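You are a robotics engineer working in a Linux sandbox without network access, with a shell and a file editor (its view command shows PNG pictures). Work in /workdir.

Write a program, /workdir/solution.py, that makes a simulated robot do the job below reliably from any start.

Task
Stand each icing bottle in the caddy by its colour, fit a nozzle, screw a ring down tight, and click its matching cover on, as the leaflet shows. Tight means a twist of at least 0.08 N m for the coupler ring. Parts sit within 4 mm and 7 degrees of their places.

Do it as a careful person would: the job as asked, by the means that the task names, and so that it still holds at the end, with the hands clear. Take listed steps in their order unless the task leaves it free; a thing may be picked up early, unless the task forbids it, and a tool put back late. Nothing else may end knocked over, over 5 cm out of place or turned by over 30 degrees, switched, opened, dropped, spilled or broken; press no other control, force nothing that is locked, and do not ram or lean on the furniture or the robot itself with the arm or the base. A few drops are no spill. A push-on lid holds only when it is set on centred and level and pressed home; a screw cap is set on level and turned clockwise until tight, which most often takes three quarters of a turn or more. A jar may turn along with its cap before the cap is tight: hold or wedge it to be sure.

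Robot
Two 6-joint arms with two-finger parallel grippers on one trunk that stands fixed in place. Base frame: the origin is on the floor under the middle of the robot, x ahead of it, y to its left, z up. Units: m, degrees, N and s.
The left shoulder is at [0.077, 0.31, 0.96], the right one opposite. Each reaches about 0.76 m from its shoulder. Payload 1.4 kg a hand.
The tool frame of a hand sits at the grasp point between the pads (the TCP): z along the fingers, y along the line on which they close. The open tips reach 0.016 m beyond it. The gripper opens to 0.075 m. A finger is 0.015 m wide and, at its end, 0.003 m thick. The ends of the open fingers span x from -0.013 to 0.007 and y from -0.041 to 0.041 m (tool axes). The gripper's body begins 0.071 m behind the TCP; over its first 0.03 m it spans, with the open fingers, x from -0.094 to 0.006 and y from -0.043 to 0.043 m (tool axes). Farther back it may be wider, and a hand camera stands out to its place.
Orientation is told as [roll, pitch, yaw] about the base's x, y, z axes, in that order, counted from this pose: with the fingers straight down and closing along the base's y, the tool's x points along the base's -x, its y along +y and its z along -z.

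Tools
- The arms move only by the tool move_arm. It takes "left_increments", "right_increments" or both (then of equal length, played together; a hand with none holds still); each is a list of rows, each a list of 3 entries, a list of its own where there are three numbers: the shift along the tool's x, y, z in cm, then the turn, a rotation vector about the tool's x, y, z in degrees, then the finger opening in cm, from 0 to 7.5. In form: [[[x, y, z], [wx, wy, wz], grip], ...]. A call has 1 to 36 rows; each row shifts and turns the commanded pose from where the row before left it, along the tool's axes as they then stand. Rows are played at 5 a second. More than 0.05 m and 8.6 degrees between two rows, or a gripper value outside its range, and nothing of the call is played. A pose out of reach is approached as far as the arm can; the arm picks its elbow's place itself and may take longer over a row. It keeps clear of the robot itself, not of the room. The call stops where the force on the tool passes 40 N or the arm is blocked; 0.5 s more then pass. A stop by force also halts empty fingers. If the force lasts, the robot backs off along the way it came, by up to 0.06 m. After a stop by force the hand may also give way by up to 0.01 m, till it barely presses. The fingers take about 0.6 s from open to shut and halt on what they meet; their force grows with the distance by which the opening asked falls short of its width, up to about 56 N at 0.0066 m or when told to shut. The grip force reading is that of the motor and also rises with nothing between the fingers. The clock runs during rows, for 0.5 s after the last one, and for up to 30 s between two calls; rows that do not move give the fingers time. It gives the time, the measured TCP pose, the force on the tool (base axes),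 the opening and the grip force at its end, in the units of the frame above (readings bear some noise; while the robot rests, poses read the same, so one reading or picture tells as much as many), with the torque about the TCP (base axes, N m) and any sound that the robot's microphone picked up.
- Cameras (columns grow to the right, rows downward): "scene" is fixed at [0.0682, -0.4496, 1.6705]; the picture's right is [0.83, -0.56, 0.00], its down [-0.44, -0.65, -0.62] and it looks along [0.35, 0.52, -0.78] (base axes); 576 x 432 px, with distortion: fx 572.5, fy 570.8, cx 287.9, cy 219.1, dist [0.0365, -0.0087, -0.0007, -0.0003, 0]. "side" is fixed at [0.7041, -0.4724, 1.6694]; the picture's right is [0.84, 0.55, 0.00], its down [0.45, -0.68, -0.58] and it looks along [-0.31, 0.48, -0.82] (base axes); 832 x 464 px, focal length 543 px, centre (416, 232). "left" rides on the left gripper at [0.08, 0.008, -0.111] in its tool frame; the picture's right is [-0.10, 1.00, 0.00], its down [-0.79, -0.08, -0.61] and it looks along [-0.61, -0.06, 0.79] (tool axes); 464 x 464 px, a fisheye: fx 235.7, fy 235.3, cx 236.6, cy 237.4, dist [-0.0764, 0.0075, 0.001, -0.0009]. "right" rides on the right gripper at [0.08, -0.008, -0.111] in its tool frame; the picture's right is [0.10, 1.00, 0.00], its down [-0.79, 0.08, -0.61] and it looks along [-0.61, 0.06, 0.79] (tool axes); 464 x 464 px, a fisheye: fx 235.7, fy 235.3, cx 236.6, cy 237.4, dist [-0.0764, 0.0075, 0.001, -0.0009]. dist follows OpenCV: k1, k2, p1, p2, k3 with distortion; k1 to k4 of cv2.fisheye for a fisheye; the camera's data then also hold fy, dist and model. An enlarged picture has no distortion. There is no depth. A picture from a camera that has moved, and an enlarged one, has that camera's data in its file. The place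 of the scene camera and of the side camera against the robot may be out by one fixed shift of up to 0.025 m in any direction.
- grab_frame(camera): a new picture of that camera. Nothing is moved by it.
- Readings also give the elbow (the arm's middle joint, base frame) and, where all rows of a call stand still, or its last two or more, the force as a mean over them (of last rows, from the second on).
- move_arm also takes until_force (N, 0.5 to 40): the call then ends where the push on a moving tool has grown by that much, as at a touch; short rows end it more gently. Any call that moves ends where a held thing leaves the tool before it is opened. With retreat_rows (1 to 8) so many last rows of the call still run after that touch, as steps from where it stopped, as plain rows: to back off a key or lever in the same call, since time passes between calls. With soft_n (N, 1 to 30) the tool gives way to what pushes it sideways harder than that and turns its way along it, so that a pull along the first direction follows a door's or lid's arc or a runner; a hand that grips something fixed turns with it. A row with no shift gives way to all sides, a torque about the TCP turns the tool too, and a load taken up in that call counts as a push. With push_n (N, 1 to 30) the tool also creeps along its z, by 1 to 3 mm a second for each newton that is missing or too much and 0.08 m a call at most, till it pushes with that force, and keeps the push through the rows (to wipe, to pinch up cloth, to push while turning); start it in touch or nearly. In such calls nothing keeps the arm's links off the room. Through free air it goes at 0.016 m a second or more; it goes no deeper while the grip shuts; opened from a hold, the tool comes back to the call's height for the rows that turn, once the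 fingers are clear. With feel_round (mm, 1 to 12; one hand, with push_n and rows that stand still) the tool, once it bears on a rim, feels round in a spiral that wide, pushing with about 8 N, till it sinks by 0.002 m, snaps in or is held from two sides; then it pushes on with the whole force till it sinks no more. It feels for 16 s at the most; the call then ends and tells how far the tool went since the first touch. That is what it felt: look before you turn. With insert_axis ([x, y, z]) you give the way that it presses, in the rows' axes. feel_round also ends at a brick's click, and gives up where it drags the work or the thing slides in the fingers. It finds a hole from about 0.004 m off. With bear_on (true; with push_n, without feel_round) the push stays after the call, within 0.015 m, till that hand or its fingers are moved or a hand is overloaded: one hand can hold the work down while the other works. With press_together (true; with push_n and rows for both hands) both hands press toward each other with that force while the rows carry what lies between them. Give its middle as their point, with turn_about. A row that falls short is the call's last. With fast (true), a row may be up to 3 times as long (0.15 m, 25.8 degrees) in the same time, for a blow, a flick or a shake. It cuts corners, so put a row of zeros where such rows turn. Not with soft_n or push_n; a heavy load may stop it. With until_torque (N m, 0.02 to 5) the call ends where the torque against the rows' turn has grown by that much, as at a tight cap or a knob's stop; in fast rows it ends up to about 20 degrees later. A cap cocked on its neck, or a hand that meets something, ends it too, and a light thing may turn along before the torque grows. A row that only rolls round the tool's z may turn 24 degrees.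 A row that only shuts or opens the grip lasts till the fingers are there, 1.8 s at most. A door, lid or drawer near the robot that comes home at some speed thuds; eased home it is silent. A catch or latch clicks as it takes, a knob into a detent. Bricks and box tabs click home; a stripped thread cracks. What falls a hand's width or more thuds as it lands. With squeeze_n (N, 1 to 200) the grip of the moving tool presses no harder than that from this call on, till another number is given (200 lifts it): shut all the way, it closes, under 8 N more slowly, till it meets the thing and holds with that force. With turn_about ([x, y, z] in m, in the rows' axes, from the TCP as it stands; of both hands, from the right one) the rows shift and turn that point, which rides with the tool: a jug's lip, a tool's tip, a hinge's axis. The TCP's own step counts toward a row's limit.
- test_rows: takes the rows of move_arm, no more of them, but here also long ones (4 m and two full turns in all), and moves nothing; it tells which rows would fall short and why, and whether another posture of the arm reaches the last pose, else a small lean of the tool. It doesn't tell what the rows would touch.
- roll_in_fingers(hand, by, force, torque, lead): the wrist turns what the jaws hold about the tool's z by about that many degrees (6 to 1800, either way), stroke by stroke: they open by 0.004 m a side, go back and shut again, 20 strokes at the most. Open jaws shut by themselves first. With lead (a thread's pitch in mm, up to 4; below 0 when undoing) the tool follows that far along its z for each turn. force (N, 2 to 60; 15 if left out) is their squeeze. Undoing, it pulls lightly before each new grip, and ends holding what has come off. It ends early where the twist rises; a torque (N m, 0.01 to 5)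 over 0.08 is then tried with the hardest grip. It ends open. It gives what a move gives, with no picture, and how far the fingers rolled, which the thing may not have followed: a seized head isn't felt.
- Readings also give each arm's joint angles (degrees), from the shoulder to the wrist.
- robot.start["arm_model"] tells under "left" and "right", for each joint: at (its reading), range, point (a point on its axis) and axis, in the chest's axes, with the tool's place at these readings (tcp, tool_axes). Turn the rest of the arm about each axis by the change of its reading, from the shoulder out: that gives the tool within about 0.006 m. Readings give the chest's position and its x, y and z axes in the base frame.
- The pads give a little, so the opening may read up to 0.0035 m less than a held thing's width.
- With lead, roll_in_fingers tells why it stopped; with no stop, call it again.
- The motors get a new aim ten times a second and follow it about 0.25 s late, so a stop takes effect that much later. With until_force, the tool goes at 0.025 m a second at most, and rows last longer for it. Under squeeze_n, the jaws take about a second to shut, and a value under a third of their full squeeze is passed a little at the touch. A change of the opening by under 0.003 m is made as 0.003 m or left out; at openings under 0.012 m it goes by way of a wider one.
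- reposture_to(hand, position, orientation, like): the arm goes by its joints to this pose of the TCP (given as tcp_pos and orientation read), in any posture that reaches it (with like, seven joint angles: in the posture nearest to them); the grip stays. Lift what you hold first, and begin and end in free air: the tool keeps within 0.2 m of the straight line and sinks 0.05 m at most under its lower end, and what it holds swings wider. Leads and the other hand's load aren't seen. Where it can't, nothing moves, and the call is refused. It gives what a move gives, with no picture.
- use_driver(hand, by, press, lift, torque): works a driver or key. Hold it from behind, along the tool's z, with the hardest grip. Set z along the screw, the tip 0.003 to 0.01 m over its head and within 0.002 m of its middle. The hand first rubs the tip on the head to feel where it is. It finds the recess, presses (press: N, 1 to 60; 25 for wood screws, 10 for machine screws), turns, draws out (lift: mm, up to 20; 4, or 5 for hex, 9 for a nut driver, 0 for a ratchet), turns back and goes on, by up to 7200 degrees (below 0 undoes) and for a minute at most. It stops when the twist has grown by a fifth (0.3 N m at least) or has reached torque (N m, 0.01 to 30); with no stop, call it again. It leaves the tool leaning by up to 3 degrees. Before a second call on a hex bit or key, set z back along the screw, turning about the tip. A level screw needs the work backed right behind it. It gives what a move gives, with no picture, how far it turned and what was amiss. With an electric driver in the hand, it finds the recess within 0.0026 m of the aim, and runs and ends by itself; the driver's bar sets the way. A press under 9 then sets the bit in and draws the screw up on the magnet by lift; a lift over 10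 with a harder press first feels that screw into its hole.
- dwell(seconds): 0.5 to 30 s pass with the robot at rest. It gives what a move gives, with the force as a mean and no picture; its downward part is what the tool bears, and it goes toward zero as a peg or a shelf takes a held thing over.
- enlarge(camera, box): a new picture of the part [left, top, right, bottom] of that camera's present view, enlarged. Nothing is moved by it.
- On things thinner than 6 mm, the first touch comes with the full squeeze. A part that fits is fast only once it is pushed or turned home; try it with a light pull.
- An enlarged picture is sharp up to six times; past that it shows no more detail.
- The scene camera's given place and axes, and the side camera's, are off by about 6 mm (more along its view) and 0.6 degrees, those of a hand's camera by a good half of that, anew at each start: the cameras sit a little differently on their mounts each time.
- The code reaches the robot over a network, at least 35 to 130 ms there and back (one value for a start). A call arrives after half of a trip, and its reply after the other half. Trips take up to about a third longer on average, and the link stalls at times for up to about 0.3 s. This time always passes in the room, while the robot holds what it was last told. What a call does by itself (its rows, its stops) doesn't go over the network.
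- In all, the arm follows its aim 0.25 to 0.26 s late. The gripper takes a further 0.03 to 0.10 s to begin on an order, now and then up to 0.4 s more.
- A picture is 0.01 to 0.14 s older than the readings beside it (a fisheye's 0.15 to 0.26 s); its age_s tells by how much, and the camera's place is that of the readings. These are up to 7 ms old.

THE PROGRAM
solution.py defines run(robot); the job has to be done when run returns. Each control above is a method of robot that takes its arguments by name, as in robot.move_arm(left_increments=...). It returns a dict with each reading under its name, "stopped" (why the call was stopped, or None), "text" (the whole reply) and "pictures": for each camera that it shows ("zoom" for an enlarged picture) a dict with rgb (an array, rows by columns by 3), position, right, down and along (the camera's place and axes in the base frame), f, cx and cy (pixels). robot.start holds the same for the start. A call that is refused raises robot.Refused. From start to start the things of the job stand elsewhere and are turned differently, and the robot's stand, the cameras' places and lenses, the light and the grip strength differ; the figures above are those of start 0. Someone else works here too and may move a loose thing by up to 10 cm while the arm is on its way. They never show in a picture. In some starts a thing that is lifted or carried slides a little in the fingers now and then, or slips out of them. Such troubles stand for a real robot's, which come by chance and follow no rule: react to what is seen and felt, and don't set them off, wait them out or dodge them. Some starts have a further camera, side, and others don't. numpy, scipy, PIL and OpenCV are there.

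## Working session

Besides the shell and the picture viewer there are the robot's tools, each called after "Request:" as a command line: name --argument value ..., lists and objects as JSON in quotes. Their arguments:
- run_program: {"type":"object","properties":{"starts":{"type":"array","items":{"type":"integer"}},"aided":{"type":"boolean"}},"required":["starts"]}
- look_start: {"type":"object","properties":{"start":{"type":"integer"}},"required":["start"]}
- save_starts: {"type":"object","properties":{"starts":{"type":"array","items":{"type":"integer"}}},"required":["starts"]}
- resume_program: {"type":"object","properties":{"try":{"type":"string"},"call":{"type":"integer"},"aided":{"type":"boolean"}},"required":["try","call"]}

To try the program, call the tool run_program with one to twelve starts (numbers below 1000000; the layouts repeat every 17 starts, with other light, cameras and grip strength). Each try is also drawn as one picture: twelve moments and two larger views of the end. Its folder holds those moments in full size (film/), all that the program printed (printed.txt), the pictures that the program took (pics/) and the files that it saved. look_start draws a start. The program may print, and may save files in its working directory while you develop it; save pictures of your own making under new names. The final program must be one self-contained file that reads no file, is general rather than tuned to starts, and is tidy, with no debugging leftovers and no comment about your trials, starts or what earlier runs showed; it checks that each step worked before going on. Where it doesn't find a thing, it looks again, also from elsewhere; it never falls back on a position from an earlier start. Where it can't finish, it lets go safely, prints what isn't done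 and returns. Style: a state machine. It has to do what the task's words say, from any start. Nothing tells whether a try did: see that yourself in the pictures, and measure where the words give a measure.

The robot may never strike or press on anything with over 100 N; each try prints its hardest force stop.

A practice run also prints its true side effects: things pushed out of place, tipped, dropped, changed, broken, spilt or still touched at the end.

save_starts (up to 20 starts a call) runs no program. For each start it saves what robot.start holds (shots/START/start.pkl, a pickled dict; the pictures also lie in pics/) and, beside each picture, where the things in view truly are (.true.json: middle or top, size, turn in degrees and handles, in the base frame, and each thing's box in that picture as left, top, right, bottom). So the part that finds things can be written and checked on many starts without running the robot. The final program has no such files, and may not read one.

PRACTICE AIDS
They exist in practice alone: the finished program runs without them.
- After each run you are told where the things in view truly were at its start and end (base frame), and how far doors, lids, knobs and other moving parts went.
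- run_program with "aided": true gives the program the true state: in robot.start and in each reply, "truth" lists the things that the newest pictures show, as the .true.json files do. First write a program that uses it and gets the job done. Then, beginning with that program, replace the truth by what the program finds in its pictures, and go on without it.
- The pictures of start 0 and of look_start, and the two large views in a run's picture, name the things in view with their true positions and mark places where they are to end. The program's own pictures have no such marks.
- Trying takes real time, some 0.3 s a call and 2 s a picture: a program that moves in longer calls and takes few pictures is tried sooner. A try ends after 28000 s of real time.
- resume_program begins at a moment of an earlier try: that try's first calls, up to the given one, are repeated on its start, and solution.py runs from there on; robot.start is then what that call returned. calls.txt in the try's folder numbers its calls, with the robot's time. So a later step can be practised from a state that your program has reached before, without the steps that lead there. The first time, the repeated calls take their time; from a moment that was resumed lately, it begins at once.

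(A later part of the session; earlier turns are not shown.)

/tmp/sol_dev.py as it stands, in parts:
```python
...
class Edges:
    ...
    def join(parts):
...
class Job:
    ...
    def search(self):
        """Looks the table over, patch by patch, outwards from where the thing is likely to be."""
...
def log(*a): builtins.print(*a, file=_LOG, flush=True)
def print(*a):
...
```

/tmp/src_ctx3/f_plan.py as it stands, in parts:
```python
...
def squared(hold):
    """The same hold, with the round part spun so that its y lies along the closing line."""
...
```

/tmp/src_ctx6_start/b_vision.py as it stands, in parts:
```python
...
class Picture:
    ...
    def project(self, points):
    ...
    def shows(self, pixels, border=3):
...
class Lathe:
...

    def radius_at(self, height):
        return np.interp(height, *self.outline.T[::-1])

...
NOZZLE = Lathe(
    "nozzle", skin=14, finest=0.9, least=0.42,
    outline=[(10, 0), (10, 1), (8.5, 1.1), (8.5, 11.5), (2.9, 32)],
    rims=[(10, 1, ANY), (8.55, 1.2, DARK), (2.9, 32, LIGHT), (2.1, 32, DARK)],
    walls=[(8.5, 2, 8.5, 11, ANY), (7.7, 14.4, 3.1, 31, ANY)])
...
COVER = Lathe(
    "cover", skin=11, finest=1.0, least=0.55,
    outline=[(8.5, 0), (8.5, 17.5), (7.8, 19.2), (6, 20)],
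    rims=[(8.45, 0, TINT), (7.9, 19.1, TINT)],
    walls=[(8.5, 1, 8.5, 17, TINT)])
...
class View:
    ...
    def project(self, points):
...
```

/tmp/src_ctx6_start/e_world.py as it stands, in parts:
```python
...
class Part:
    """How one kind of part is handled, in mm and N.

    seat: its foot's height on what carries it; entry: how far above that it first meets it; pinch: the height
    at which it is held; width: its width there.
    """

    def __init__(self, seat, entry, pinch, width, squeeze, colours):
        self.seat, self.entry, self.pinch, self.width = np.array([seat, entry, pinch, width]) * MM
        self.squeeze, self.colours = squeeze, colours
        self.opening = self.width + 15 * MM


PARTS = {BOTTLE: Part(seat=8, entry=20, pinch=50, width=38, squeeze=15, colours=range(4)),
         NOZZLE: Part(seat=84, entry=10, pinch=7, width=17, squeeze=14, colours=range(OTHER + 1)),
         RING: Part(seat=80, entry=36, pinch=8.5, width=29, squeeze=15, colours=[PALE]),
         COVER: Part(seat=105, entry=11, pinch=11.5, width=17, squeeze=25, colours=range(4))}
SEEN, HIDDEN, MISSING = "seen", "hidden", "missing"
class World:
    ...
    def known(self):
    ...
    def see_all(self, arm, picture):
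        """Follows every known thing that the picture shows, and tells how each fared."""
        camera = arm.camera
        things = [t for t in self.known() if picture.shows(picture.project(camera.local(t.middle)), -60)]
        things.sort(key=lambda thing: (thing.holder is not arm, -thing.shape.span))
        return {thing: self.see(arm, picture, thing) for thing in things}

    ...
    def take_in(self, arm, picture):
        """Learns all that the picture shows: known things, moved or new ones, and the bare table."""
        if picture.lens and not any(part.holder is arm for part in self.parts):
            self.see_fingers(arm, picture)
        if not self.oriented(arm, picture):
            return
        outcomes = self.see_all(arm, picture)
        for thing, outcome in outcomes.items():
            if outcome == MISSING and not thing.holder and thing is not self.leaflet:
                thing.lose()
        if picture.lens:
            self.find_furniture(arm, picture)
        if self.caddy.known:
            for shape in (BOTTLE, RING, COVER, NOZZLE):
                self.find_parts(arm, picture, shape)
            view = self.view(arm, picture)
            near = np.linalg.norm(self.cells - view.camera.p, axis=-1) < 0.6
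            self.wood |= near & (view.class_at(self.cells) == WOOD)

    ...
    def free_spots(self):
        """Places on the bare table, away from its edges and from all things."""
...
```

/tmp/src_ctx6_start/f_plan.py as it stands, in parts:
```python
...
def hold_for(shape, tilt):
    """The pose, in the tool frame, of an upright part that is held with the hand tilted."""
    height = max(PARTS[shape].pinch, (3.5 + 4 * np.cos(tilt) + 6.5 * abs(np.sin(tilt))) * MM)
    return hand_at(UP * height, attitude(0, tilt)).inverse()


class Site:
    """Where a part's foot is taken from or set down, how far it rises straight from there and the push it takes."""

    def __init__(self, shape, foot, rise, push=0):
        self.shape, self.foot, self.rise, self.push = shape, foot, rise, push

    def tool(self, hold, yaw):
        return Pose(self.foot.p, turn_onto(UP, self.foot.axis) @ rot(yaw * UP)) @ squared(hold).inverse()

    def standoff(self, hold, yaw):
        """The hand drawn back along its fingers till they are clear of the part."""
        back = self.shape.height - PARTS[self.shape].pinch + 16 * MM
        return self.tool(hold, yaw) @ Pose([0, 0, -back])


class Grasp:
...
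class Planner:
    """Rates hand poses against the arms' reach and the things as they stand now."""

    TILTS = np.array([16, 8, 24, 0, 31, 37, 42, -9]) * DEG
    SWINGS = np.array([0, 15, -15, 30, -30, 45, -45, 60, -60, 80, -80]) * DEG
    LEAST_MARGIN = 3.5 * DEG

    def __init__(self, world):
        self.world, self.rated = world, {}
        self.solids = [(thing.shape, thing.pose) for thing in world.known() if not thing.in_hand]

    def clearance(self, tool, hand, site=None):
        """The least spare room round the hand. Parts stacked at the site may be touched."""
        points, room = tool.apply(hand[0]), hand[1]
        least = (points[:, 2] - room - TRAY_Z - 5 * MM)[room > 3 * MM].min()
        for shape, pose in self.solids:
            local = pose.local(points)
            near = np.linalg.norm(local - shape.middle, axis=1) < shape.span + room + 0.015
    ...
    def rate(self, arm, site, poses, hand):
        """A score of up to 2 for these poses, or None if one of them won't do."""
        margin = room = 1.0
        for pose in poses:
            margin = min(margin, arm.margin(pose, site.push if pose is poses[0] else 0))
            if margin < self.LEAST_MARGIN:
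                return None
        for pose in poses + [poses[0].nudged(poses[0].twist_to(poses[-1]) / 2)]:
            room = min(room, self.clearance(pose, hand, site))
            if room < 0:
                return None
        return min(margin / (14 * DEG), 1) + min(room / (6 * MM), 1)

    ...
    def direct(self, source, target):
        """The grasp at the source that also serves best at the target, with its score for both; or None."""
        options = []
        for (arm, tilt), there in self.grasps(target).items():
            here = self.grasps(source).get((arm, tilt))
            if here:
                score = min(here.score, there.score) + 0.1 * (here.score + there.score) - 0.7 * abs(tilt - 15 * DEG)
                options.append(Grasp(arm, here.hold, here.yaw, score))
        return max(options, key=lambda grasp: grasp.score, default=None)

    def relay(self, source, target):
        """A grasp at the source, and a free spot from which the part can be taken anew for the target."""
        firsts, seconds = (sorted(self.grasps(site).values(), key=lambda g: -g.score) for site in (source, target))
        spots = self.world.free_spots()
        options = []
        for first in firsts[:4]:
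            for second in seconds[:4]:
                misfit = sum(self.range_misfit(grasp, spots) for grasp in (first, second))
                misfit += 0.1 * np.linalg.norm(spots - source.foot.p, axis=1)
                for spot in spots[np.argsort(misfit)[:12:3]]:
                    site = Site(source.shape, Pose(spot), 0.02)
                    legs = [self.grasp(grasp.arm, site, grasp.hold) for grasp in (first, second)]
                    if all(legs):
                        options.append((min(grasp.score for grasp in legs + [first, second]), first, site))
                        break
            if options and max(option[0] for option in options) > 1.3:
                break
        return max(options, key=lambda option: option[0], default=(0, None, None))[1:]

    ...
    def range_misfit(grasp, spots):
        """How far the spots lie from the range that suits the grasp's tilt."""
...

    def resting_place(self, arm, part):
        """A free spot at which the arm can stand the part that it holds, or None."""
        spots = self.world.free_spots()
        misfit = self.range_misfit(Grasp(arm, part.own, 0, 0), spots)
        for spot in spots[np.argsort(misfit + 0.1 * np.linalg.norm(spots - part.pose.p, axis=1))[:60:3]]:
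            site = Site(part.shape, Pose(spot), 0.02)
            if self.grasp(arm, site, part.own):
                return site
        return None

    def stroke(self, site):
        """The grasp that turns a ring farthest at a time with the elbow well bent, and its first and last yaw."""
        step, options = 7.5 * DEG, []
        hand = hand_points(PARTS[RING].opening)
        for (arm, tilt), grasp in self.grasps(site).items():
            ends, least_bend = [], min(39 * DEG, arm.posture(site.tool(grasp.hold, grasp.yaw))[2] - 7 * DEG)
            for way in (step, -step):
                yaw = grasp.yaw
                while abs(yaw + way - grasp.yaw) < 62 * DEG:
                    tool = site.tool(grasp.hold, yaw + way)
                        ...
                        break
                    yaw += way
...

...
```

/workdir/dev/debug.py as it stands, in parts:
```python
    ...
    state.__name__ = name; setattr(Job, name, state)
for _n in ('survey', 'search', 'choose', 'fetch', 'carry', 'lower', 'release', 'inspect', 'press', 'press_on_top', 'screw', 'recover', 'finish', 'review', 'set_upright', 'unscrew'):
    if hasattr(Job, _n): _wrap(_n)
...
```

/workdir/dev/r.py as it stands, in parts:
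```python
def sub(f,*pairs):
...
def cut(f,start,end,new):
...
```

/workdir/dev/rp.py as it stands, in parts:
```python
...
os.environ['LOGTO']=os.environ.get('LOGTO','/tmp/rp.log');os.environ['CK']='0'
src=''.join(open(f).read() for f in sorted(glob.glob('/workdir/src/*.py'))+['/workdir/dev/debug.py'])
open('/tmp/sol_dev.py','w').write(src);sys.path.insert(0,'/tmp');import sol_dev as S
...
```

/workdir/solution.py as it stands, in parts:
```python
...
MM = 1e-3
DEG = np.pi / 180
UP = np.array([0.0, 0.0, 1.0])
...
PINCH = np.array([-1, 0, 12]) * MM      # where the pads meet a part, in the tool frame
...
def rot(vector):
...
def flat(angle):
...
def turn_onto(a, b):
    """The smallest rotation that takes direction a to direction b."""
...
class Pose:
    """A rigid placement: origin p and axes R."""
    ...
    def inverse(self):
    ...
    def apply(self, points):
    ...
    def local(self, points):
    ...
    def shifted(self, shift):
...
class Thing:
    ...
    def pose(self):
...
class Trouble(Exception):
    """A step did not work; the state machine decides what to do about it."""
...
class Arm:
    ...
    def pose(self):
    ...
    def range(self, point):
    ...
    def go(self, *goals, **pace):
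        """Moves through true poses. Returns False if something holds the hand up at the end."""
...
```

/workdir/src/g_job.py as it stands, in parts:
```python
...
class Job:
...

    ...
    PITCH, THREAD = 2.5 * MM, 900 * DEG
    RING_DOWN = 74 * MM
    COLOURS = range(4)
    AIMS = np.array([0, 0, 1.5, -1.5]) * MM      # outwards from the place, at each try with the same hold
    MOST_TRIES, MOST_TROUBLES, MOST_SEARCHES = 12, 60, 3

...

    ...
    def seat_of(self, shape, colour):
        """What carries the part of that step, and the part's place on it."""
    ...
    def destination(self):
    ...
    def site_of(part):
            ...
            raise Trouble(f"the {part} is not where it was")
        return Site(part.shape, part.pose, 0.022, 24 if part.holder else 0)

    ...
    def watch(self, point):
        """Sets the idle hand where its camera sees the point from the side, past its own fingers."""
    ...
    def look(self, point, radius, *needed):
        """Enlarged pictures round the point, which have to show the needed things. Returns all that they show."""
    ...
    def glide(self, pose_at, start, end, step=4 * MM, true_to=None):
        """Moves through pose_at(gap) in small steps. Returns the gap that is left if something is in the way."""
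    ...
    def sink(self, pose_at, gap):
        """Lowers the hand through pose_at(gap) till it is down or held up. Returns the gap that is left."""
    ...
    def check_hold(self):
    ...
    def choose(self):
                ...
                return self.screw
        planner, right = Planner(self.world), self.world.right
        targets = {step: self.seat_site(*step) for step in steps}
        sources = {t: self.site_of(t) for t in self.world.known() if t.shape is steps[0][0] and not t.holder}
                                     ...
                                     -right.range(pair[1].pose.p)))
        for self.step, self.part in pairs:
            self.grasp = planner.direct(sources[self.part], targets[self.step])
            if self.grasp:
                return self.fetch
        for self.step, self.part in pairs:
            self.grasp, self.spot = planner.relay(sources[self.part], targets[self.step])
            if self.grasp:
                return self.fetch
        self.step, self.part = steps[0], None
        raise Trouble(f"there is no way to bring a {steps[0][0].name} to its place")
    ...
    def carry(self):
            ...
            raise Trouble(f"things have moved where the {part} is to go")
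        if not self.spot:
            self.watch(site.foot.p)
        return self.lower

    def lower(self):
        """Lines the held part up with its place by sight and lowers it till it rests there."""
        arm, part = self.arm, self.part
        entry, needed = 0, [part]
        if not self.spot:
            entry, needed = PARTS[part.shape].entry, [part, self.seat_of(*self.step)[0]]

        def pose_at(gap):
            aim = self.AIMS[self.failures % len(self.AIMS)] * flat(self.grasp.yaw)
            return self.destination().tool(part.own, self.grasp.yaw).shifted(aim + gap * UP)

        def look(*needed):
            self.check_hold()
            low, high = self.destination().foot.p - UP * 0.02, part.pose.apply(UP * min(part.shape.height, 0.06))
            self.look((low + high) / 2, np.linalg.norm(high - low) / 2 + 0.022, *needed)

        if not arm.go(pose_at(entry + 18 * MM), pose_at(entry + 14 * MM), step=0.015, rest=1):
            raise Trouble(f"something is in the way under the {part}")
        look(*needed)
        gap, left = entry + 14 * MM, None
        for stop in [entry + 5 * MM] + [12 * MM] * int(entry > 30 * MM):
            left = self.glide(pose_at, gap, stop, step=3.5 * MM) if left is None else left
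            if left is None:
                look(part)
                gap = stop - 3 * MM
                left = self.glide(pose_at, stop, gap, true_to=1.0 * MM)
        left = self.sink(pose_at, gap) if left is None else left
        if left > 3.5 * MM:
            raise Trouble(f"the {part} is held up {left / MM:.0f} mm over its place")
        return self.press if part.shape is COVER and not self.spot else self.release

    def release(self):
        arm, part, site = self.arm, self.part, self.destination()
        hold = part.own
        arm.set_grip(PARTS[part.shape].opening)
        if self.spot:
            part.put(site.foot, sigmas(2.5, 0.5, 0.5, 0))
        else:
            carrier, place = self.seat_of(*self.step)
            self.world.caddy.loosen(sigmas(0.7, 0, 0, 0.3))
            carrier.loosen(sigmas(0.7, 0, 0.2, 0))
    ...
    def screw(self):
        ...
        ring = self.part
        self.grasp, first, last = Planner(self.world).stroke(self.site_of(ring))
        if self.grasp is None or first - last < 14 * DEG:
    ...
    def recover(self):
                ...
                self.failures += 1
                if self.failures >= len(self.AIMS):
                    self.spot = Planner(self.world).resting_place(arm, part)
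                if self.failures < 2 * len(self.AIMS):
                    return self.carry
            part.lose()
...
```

View /workdir/view/m.png

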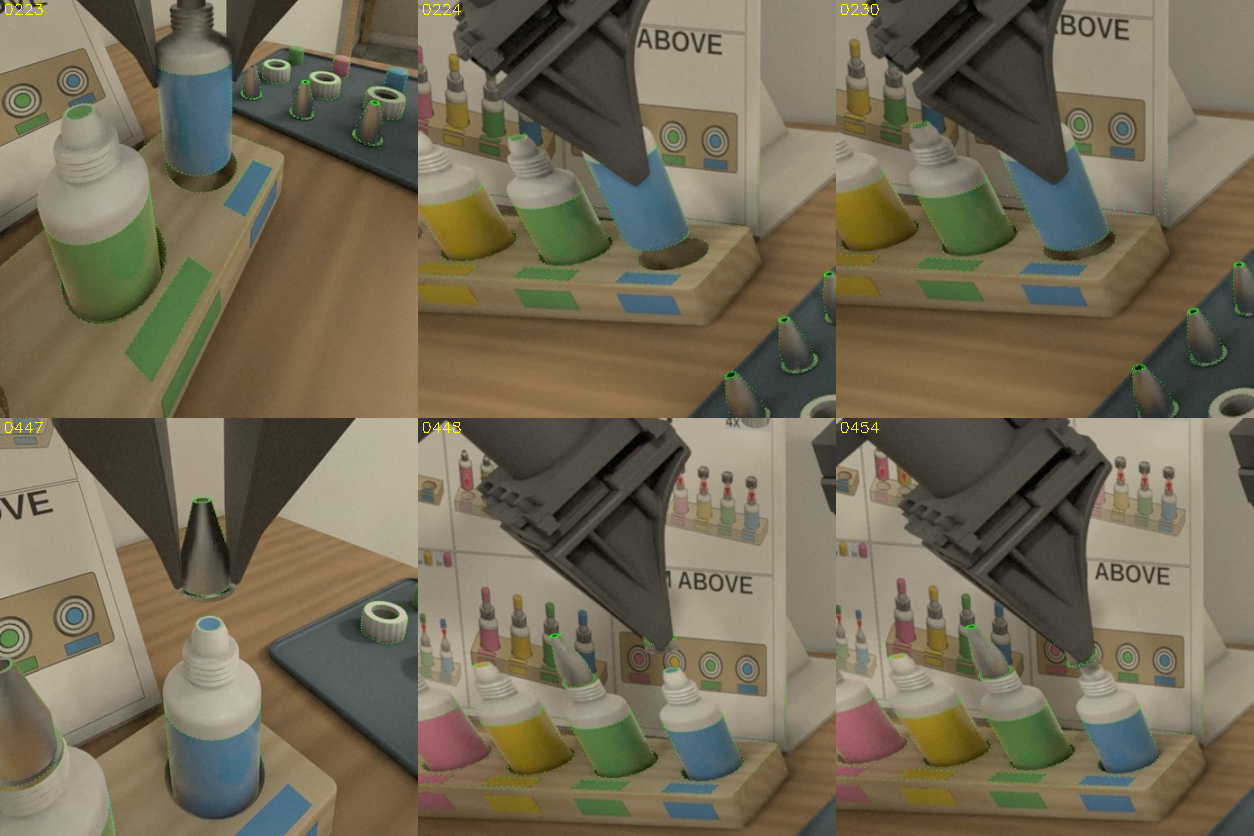

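```bash
cd /workdir; cat > dev/jump.py <<'E'
#!/usr/bin/env python3
# pictures at which an estimate strays >= thr mm from the usual offset
import sys,re,glob,numpy as np
thr=float(sys.argv[1])
for d in sorted(sum((glob.glob(f'/workdir/runs/{b}_start*') for b in sys.argv[2:]),[])):
    L=[l for l in open(d+'/log.txt') if 'ERR[' in l]
    E=np.array([eval(re.search(r'ERR(\[.*?\])',l)[1]) for l in L]);last=-99;out=[]
    for i,l in enumerate(L):
        n=int(re.search(r'#(\d+)',l)[1])
        if n<60: continue
        dv=E[i]-np.median(E[max(0,i-40):i+40],0)
        if np.linalg.norm(dv)>=thr:
            if n-last>12: out.append(re.sub(r' sh.*','',l.strip()[3:])+str(dv.round().astype(int).tolist()).replace(' ',''))
            last=n
    print(d[-12:],len(out),'; '.join(out[:9]))
E
python3 dev/jump.py 4.5 024 025
```

```text
024_start108 6 r#261 blue bottle* q0.65/0.74/0.80[6,3,-5]; l#534 nozzle* q0.68/0.68/0.59[-1,4,2]; r#991 nozzle q0.89[3,6,0]; r#1010 nozzle q0.83[3,7,0]; r#1030 nozzle q0.84[3,8,0]; l#1542 pink bottle q0.27/0.87[-3,2,3]
024_start109 23 l#66 pink bottle q0.86/0.86[-7,2,1]; r#99 blue bottle q0.97[-4,4,-1]; l#124 blue bottle q1.00[-3,6,-1]; r#148 blue bottle q0.84/0.79[-4,5,-1]; l#202 blue bottle q0.93[-5,6,-1]; r#248 caddy q0.82/0.79[-4,2,-1]; r#275 pink bottle q0.86/0.91[-5,1,-1]; r#312 pink bottle q0.82[-6,1,0]; r#341 pink bottle q0.91[-6,1,0]
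024_start112 2 r#634 caddy q0.51/0.73[-3,-9,-1]; l#1176 nozzle q0.95[-4,-2,1]
024_start116 2 r#65 green bottle q0.73/0.80[-5,3,0]; r#329 nozzle* q0.65/0.66/0.65[4,0,3]
025_start108 5 r#751 nozzle q0.52/0.58[2,5,-1]; r#772 nozzle q0.54/0.62[4,6,-1]; r#797 nozzle q0.82[3,6,-1]; r#812 nozzle q0.44/0.64[6,4,-2]; l#1076 pink bottle q0.83/0.83[6,-1,0]
025_start112 6 r#224 caddy q0.36/0.79[-10,-10,-1]; r#246 caddy q0.45/0.79[-8,-7,-1]; r#268 yellow bottle q0.77/0.80[-2,1,-4]; l#296 nozzle* q0.44/0.53/0.56[-5,1,1]; r#448 caddy q0.40/0.77[-9,-7,-1]; r#1479 caddy q0.27/0.84[-6,-5,-1]
025_start115 7 l#98 ring q0.62/0.68[-5,0,1]; l#122 blue bottle q0.89[6,1,0]; l#147 nozzle q0.50/0.44[-4,0,2]; l#172 blue bottle q0.87/0.87[7,1,0]; r#269 pink bottle q0.94[5,0,0]; l#369 nozzle q0.53/0.61[5,1,0]; l#1231 green cover* q0.41/0.61/0.54[-4,-1,-2]
025_start117 2 l#241 nozzle* q0.70/0.70/0.62[-3,4,2]; l#270 nozzle* q0.49/0.57/0.57[-3,4,0]
```

```bash
cd /workdir; cat > dev/sl.py <<'E'
#!/usr/bin/env python3
# slides: changes of the in-hand estimate
import sys,re,glob,numpy as np
for d in sorted(sum((glob.glob(f'/workdir/runs/{b}_start*') for b in sys.argv[1:]),[])):
    out=[];own=None;state='';side=None;bad=0
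    for l in open(d+'/log.txt'):
        if l.startswith('== '):
            state=l.split()[1]
            if state=='fetch':
                own=None;bad=0;m=re.search(r"\('(\w+)', 'tilt', ([-\d.]+)",l);side=m[1][0]
            if state=='recover': bad=1
        if 'is not between' in l or 'not seen' in l or 'not where' in l or 'have moved round' in l: out.append('!'+l[6:].strip()[:42])
        if '* q' in l and l[6]==side and not bad:
            o=np.array(eval(re.search(r'own (\[.*?\])',l)[1]))
            if own is not None and np.linalg.norm(o-own)>2.2: out.append(re.search(r'#\d+ [\w ]+',l)[0]+f' {state} {np.linalg.norm(o-own):.0f}')
            own=o
    print(d[-12:],'; '.join(out[:8]))
E
python3 dev/sl.py 020 021 022 024 025
```

```text
s/020_start0 #141 nozzle carry 5; #181 nozzle lower 3; !inspect: the nozzle is not seen where it w; #682 nozzle lower 3; #756 nozzle carry 4; #759 nozzle lower 3; !screw: the ring is not seen where it shoul; !fetch: the pink cover is not seen where it
s/020_start1 #873 blue cover carry 2
/020_start13 #130 nozzle lower 3
s/020_start6 #209 nozzle carry 3; !fetch: the pink cover is not seen where it; !fetch: things have moved round the pink co
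021_start104 !inspect: the nozzle is not seen where it w
021_start105 !fetch: the nozzle is not where it was
021_start106 #209 nozzle lower 4; #394 ring lower 3
021_start107 !fetch: the nozzle is not where it was
022_start108 #201 blue bottle lower 3; !lower: the pink bottle is not seen where i; !lower: the pink bottle is not seen where i; !lower: the pink bottle is not seen where i; !lower: the pink bottle is not seen where i; !lower: the pink bottle is not seen where i; !lower: the pink bottle is not seen where i
022_start109 !lower: the yellow bottle is not seen where; !lower: the yellow bottle is not seen where; !lower: the yellow cover is not seen where ; !lower: the yellow cover is not seen where ; !lower: the yellow cover is not seen where ; !lower: the yellow cover is not seen where ; !fetch: the yellow cover is not where it wa
022_start110 
022_start111 !fetch: the nozzle is not where it was
022_start112 !fetch: the green bottle is not seen where ; !lower: the green bottle is not seen where ; !lower: the green bottle is not seen where ; !lower: the green bottle is not seen where ; !lower: the green bottle is not seen where ; !lower: the green bottle is not seen where ; !lower: the green bottle is not seen where 
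022_start113 #136 green bottle lower 2; #1168 green cover lower 3
022_start114 #1020 yellow cover carry 4
022_start116 
024_start108 #261 blue bottle lower 7; #267 blue bottle lower 7; #468 nozzle carry 4; #478 nozzle lower 4; !fetch: the nozzle is not between the finge; #539 nozzle carry 3
024_start109 !fetch: the nozzle is not where it was; #345 nozzle lower 2; #1346 yellow cover carry 6; #1356 yellow cover lower 4
024_start112 #337 green bottle lower 3; !screw: the ring is not between the fingers; !screw: the ring is not where it was; !screw: the ring is not seen where it shoul; !screw: the ring is not seen where it shoul; !screw: the ring is not seen where it shoul; !screw: the ring is not seen where it shoul; !screw: the ring is not seen where it shoul
024_start116 !fetch: the blue cover is not where it was; #1413 blue cover carry 2
025_start108 #258 blue bottle lower 3; !fetch: the nozzle is not where it was; #1518 pink cover lower 3
025_start112 #178 green bottle lower 3; #300 nozzle lower 2; #306 nozzle lower 4
025_start115 
025_start117 !fetch: the nozzle is not where it was
```

```bash
cd /workdir; python3 - <<'E'
import sys;sys.path.insert(0,'dev')
from r import *
sub('src/b_vision.py','''    def radius_at(self, height):
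''','''    def leaning(self, lean):
        """Its pose where it touches the ground over the origin, with its top leaning towards +x."""
        return Pose(UP * (self.outline @ [abs(np.sin(lean)), -np.cos(lean)]).max(), rot([0, lean, 0]))

    def radius_at(self, height):
''')
sub('src/e_world.py','''    seat: its foot's height on what carries it; entry: how far above that it first meets it; pinch: the height
    at which it is held; width: its width there.
    """

    def __init__(self, seat, entry, pinch, width, squeeze, colours):
        self.seat, self.entry, self.pinch, self.width = np.array([seat, entry, pinch, width]) * MM
''','''    seat: its foot's height on what carries it; entry: how far above that it first meets it; pinch: the height
    at which it is held; width: its width there; toe: the height that the fingertips stay above.
    """

    def __init__(self, seat, entry, pinch, width, toe, squeeze, colours):
        self.seat, self.entry, self.pinch, self.width, self.toe = np.array([seat, entry, pinch, width, toe]) * MM
''','width=38, squeeze=15','width=38, toe=3.5, squeeze=15','width=17, squeeze=14','width=17, toe=4.8, squeeze=22',
'width=29, squeeze','width=29, toe=3.5, squeeze','width=17, squeeze=25','width=17, toe=3.5, squeeze=25',
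'''        """Follows every known thing that the picture shows, and tells how each fared."""
        camera = arm.camera
        things = [t for t in self.known() if picture.shows(picture.project(camera.local(t.middle)), -60)]
''','''        """Follows the caddy and the parts that the picture shows, and tells how each fared."""
        camera = arm.camera
        things = [thing for thing in self.known() if thing is not self.leaflet
                  and picture.shows(picture.project(camera.local(thing.middle)), -60)]
''',' and not thing.holder and thing is not self.leaflet:',' and not thing.holder:')
sub('src/f_plan.py','(3.5 + 4 * np.cos(tilt) + 6.5 * abs(np.sin(tilt))) * MM)','PARTS[shape].toe + (4 * np.cos(tilt) + 6.5 * abs(np.sin(tilt))) * MM)',
'''    """Where a part's foot is taken from or set down, how far it rises straight from there and the push it takes."""

    def __init__(self, shape, foot, rise, push=0):
        self.shape, self.foot, self.rise, self.push = shape, foot, rise, push

    def tool(self, hold, yaw):
        return Pose(self.foot.p, turn_onto(UP, self.foot.axis) @ rot(yaw * UP)) @ squared(hold).inverse()
''','''    """Where a part's foot is taken from or set down.

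    rise: how far it goes straight up from there; push: the force that it takes there; lean: how far its top
    leans away from the hand when it is let go.
    """

    def __init__(self, shape, foot, rise=0.022, push=0, lean=0):
        self.shape, self.foot, self.rise, self.push, self.lean = shape, foot, rise, push, lean

    def tool(self, hold, yaw):
        ground = Pose(self.foot.p, turn_onto(UP, self.foot.axis) @ rot(yaw * UP))
        return ground @ self.shape.leaning(self.lean) @ squared(hold).inverse()
''','''    LEAST_MARGIN = 3.5 * DEG

    def __init__(self, world):
        self.world, self.rated = world, {}
''','''
    def __init__(self, world, least_margin=2 * DEG):
        self.world, self.least_margin, self.rated = world, least_margin, {}
''','margin < self.LEAST_MARGIN','margin < self.least_margin',
'site = Site(source.shape, Pose(spot), 0.02)','site = Site(source.shape, Pose(spot))')
cut('src/f_plan.py','    def resting_place(self','    def stroke(self','''    def resting_place(self, arm, part):
        """A free spot at which the arm can stand the part that it holds, leaning as little as may be; or None."""
        spots, grasp = self.world.free_spots(), Grasp(arm, part.own, 0, 0)
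        misfit = self.range_misfit(grasp, spots) + 0.1 * np.linalg.norm(spots - part.pose.p, axis=1)
        for lean in np.sign(grasp.tilt) * np.array([0, 7, 14, 21]) * DEG:
            for spot in spots[np.argsort(misfit)[:60:4]]:
                site = Site(part.shape, Pose(spot), lean=lean)
                if self.grasp(arm, site, part.own):
                    return site
        return None

''')
G='src/g_job.py'
sub(G,'''    AIMS = np.array([0, 0, 1.5, -1.5]) * MM      # outwards from the place, at each try with the same hold
''','''    AIMS = np.array([0, 0, 0, -2, 2]) * MM      # outwards from the place, at each try
''','Site(part.shape, part.pose, 0.022, 24 if part.holder else 0)','Site(part.shape, part.pose, push=24 if part.holder else 0)',
'planner, right = Planner(self.world), self.world.right\n','right = self.world.right\n',
'''        for self.step, self.part in pairs:
            self.grasp = planner.direct(sources[self.part], targets[self.step])
            if self.grasp:
                return self.fetch
        for self.step, self.part in pairs:
            self.grasp, self.spot = planner.relay(sources[self.part], targets[self.step])
            if self.grasp:
                return self.fetch
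''','''        for planner in (Planner(self.world, self.AMPLE_MARGIN), Planner(self.world)):
            for way in (planner.direct, planner.relay):
                for self.step, self.part in pairs:
                    self.grasp, self.spot = way(sources[self.part], targets[self.step])
                    if self.grasp:
                        return self.fetch
''','    RING_DOWN = 74 * MM\n','    RING_DOWN = 74 * MM\n    AMPLE_MARGIN = 3.5 * DEG\n',
'''        if not self.spot:
            self.watch(site.foot.p)
        return self.lower
''','''        if self.spot:
            return self.set_down
        self.watch(site.foot.p)
        return self.lower
''','self.grasp, first, last = Planner(self.world).stroke','self.grasp, first, last = Planner(self.world, self.AMPLE_MARGIN).stroke',
'''                if self.failures >= len(self.AIMS):
                    self.spot = Planner(self.world).resting_place(arm, part)
                if self.failures < 2 * len(self.AIMS):
''','''                if self.failures >= 2:
                    self.spot = Planner(self.world).resting_place(arm, part)
                if self.failures < self.MOST_TRIES:
''')
cut(G,'    def lower(self):','    def release(self):','''    def lower(self):
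        """Lines the held part up with its place by sight and lowers it till it rests there."""
        arm, part, entry = self.arm, self.part, PARTS[self.part.shape].entry
        aim = self.AIMS[self.tries[self.step] % len(self.AIMS)] * flat(self.grasp.yaw)

        def pose_at(gap):
            return self.destination().tool(part.own, self.grasp.yaw).shifted(aim + gap * UP)

        def line_up(gap, *needed):
            for _ in range(3):
                self.check_hold()
                low, high = self.destination().foot.p - UP * 0.02, part.pose.apply(UP * min(part.shape.height, 0.06))
                self.look((low + high) / 2, np.linalg.norm(high - low) / 2 + 0.022, part, *needed)
                miss = arm.pose.apply(PINCH) - pose_at(gap).apply(PINCH)
                if np.linalg.norm(miss[:2]) < 3 * MM or not arm.go(pose_at(gap), step=0.006):
                    break

        gap, left = entry + 14 * MM, None
        if not arm.go(pose_at(gap + 4 * MM), pose_at(gap), step=0.015, rest=1):
            raise Trouble(f"something is in the way under the {part}")
        line_up(gap, self.seat_of(*self.step)[0])
        for stop in [entry + 5 * MM] + [12 * MM] * int(entry > 30 * MM):
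            left = self.glide(pose_at, gap, stop, step=3.5 * MM) if left is None else left
            if left is None:
                line_up(stop)
                gap = stop - 3 * MM
                left = self.glide(pose_at, stop, gap, true_to=1.0 * MM)
        left = self.sink(pose_at, gap) if left is None else left
        if left > 3.5 * MM:
            raise Trouble(f"the {part} is held up {left / MM:.0f} mm over its place")
        return self.press if part.shape is COVER else self.release

    def set_down(self):
        """Lowers the held part onto the free spot till it rests there, to be taken anew."""
        part = self.part

        def pose_at(gap):
            return self.spot.tool(part.own, self.grasp.yaw).shifted(gap * UP)

        if self.arm.go(pose_at(28 * MM), pose_at(24 * MM), step=0.015, rest=1):
            self.look(part.middle, part.shape.span + 0.025)
            self.sink(pose_at, 24 * MM)
        return self.release

''')
sub('src/f_plan.py','''"""The grasp at the source that also serves best at the target, with its score for both; or None."""''','''"""The grasp at the source that also serves best at the target, or None; it needs no spot between."""''',
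'return max(options, key=lambda grasp: grasp.score, default=None)','return max(options, key=lambda grasp: grasp.score, default=None), None')
sub('dev/debug.py',"'lower', 'release', 'inspect'","'lower', 'set_down', 'release', 'inspect'")
E
grep -n "def stroke" -A4 src/f_plan.py; python3 dev/build.py dev/debug.py dev/stop.py dev/x3.py && python3 -c "
import solution as S
for l in (0,.3,1.57,1.78,3.14159): print(S.NOZZLE.leaning(l).p)"
```

```text
165:    def stroke(self, site):
166-        """The grasp that turns a ring farthest at a time with the elbow well bent, and its first and last yaw."""
167-        step, options = 7.5 * DEG, []
168-        hand = hand_points(PARTS[RING].opening)
169-        for (arm, tilt), grasp in self.grasps(site).items():
2147 lines
[0. 0. 0.]
[0.    0.    0.003]
[0.   0.   0.01]
[0.     0.     0.0107]
[0.    0.    0.032]
```

```bash
cd /workdir && ls && wc -l src/*.py solution.py && ls runs | tail -20
```

```text
dev
log.txt
pics
runs
shots
solution.py
src
src_old_ctx1
start0
view
   194 src/a_base.py
   524 src/b_vision.py
   151 src/c_filter.py
   188 src/d_arm.py
   232 src/e_world.py
   227 src/f_plan.py
   517 src/g_job.py
  2147 solution.py
  4180 total
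021_start105
021_start106
021_start107
022_start108
022_start109
022_start110
022_start111
022_start112
022_start113
022_start114
022_start116
023_start108
024_start108
024_start109
024_start112
024_start116
025_start108
025_start112
025_start115
025_start117
```

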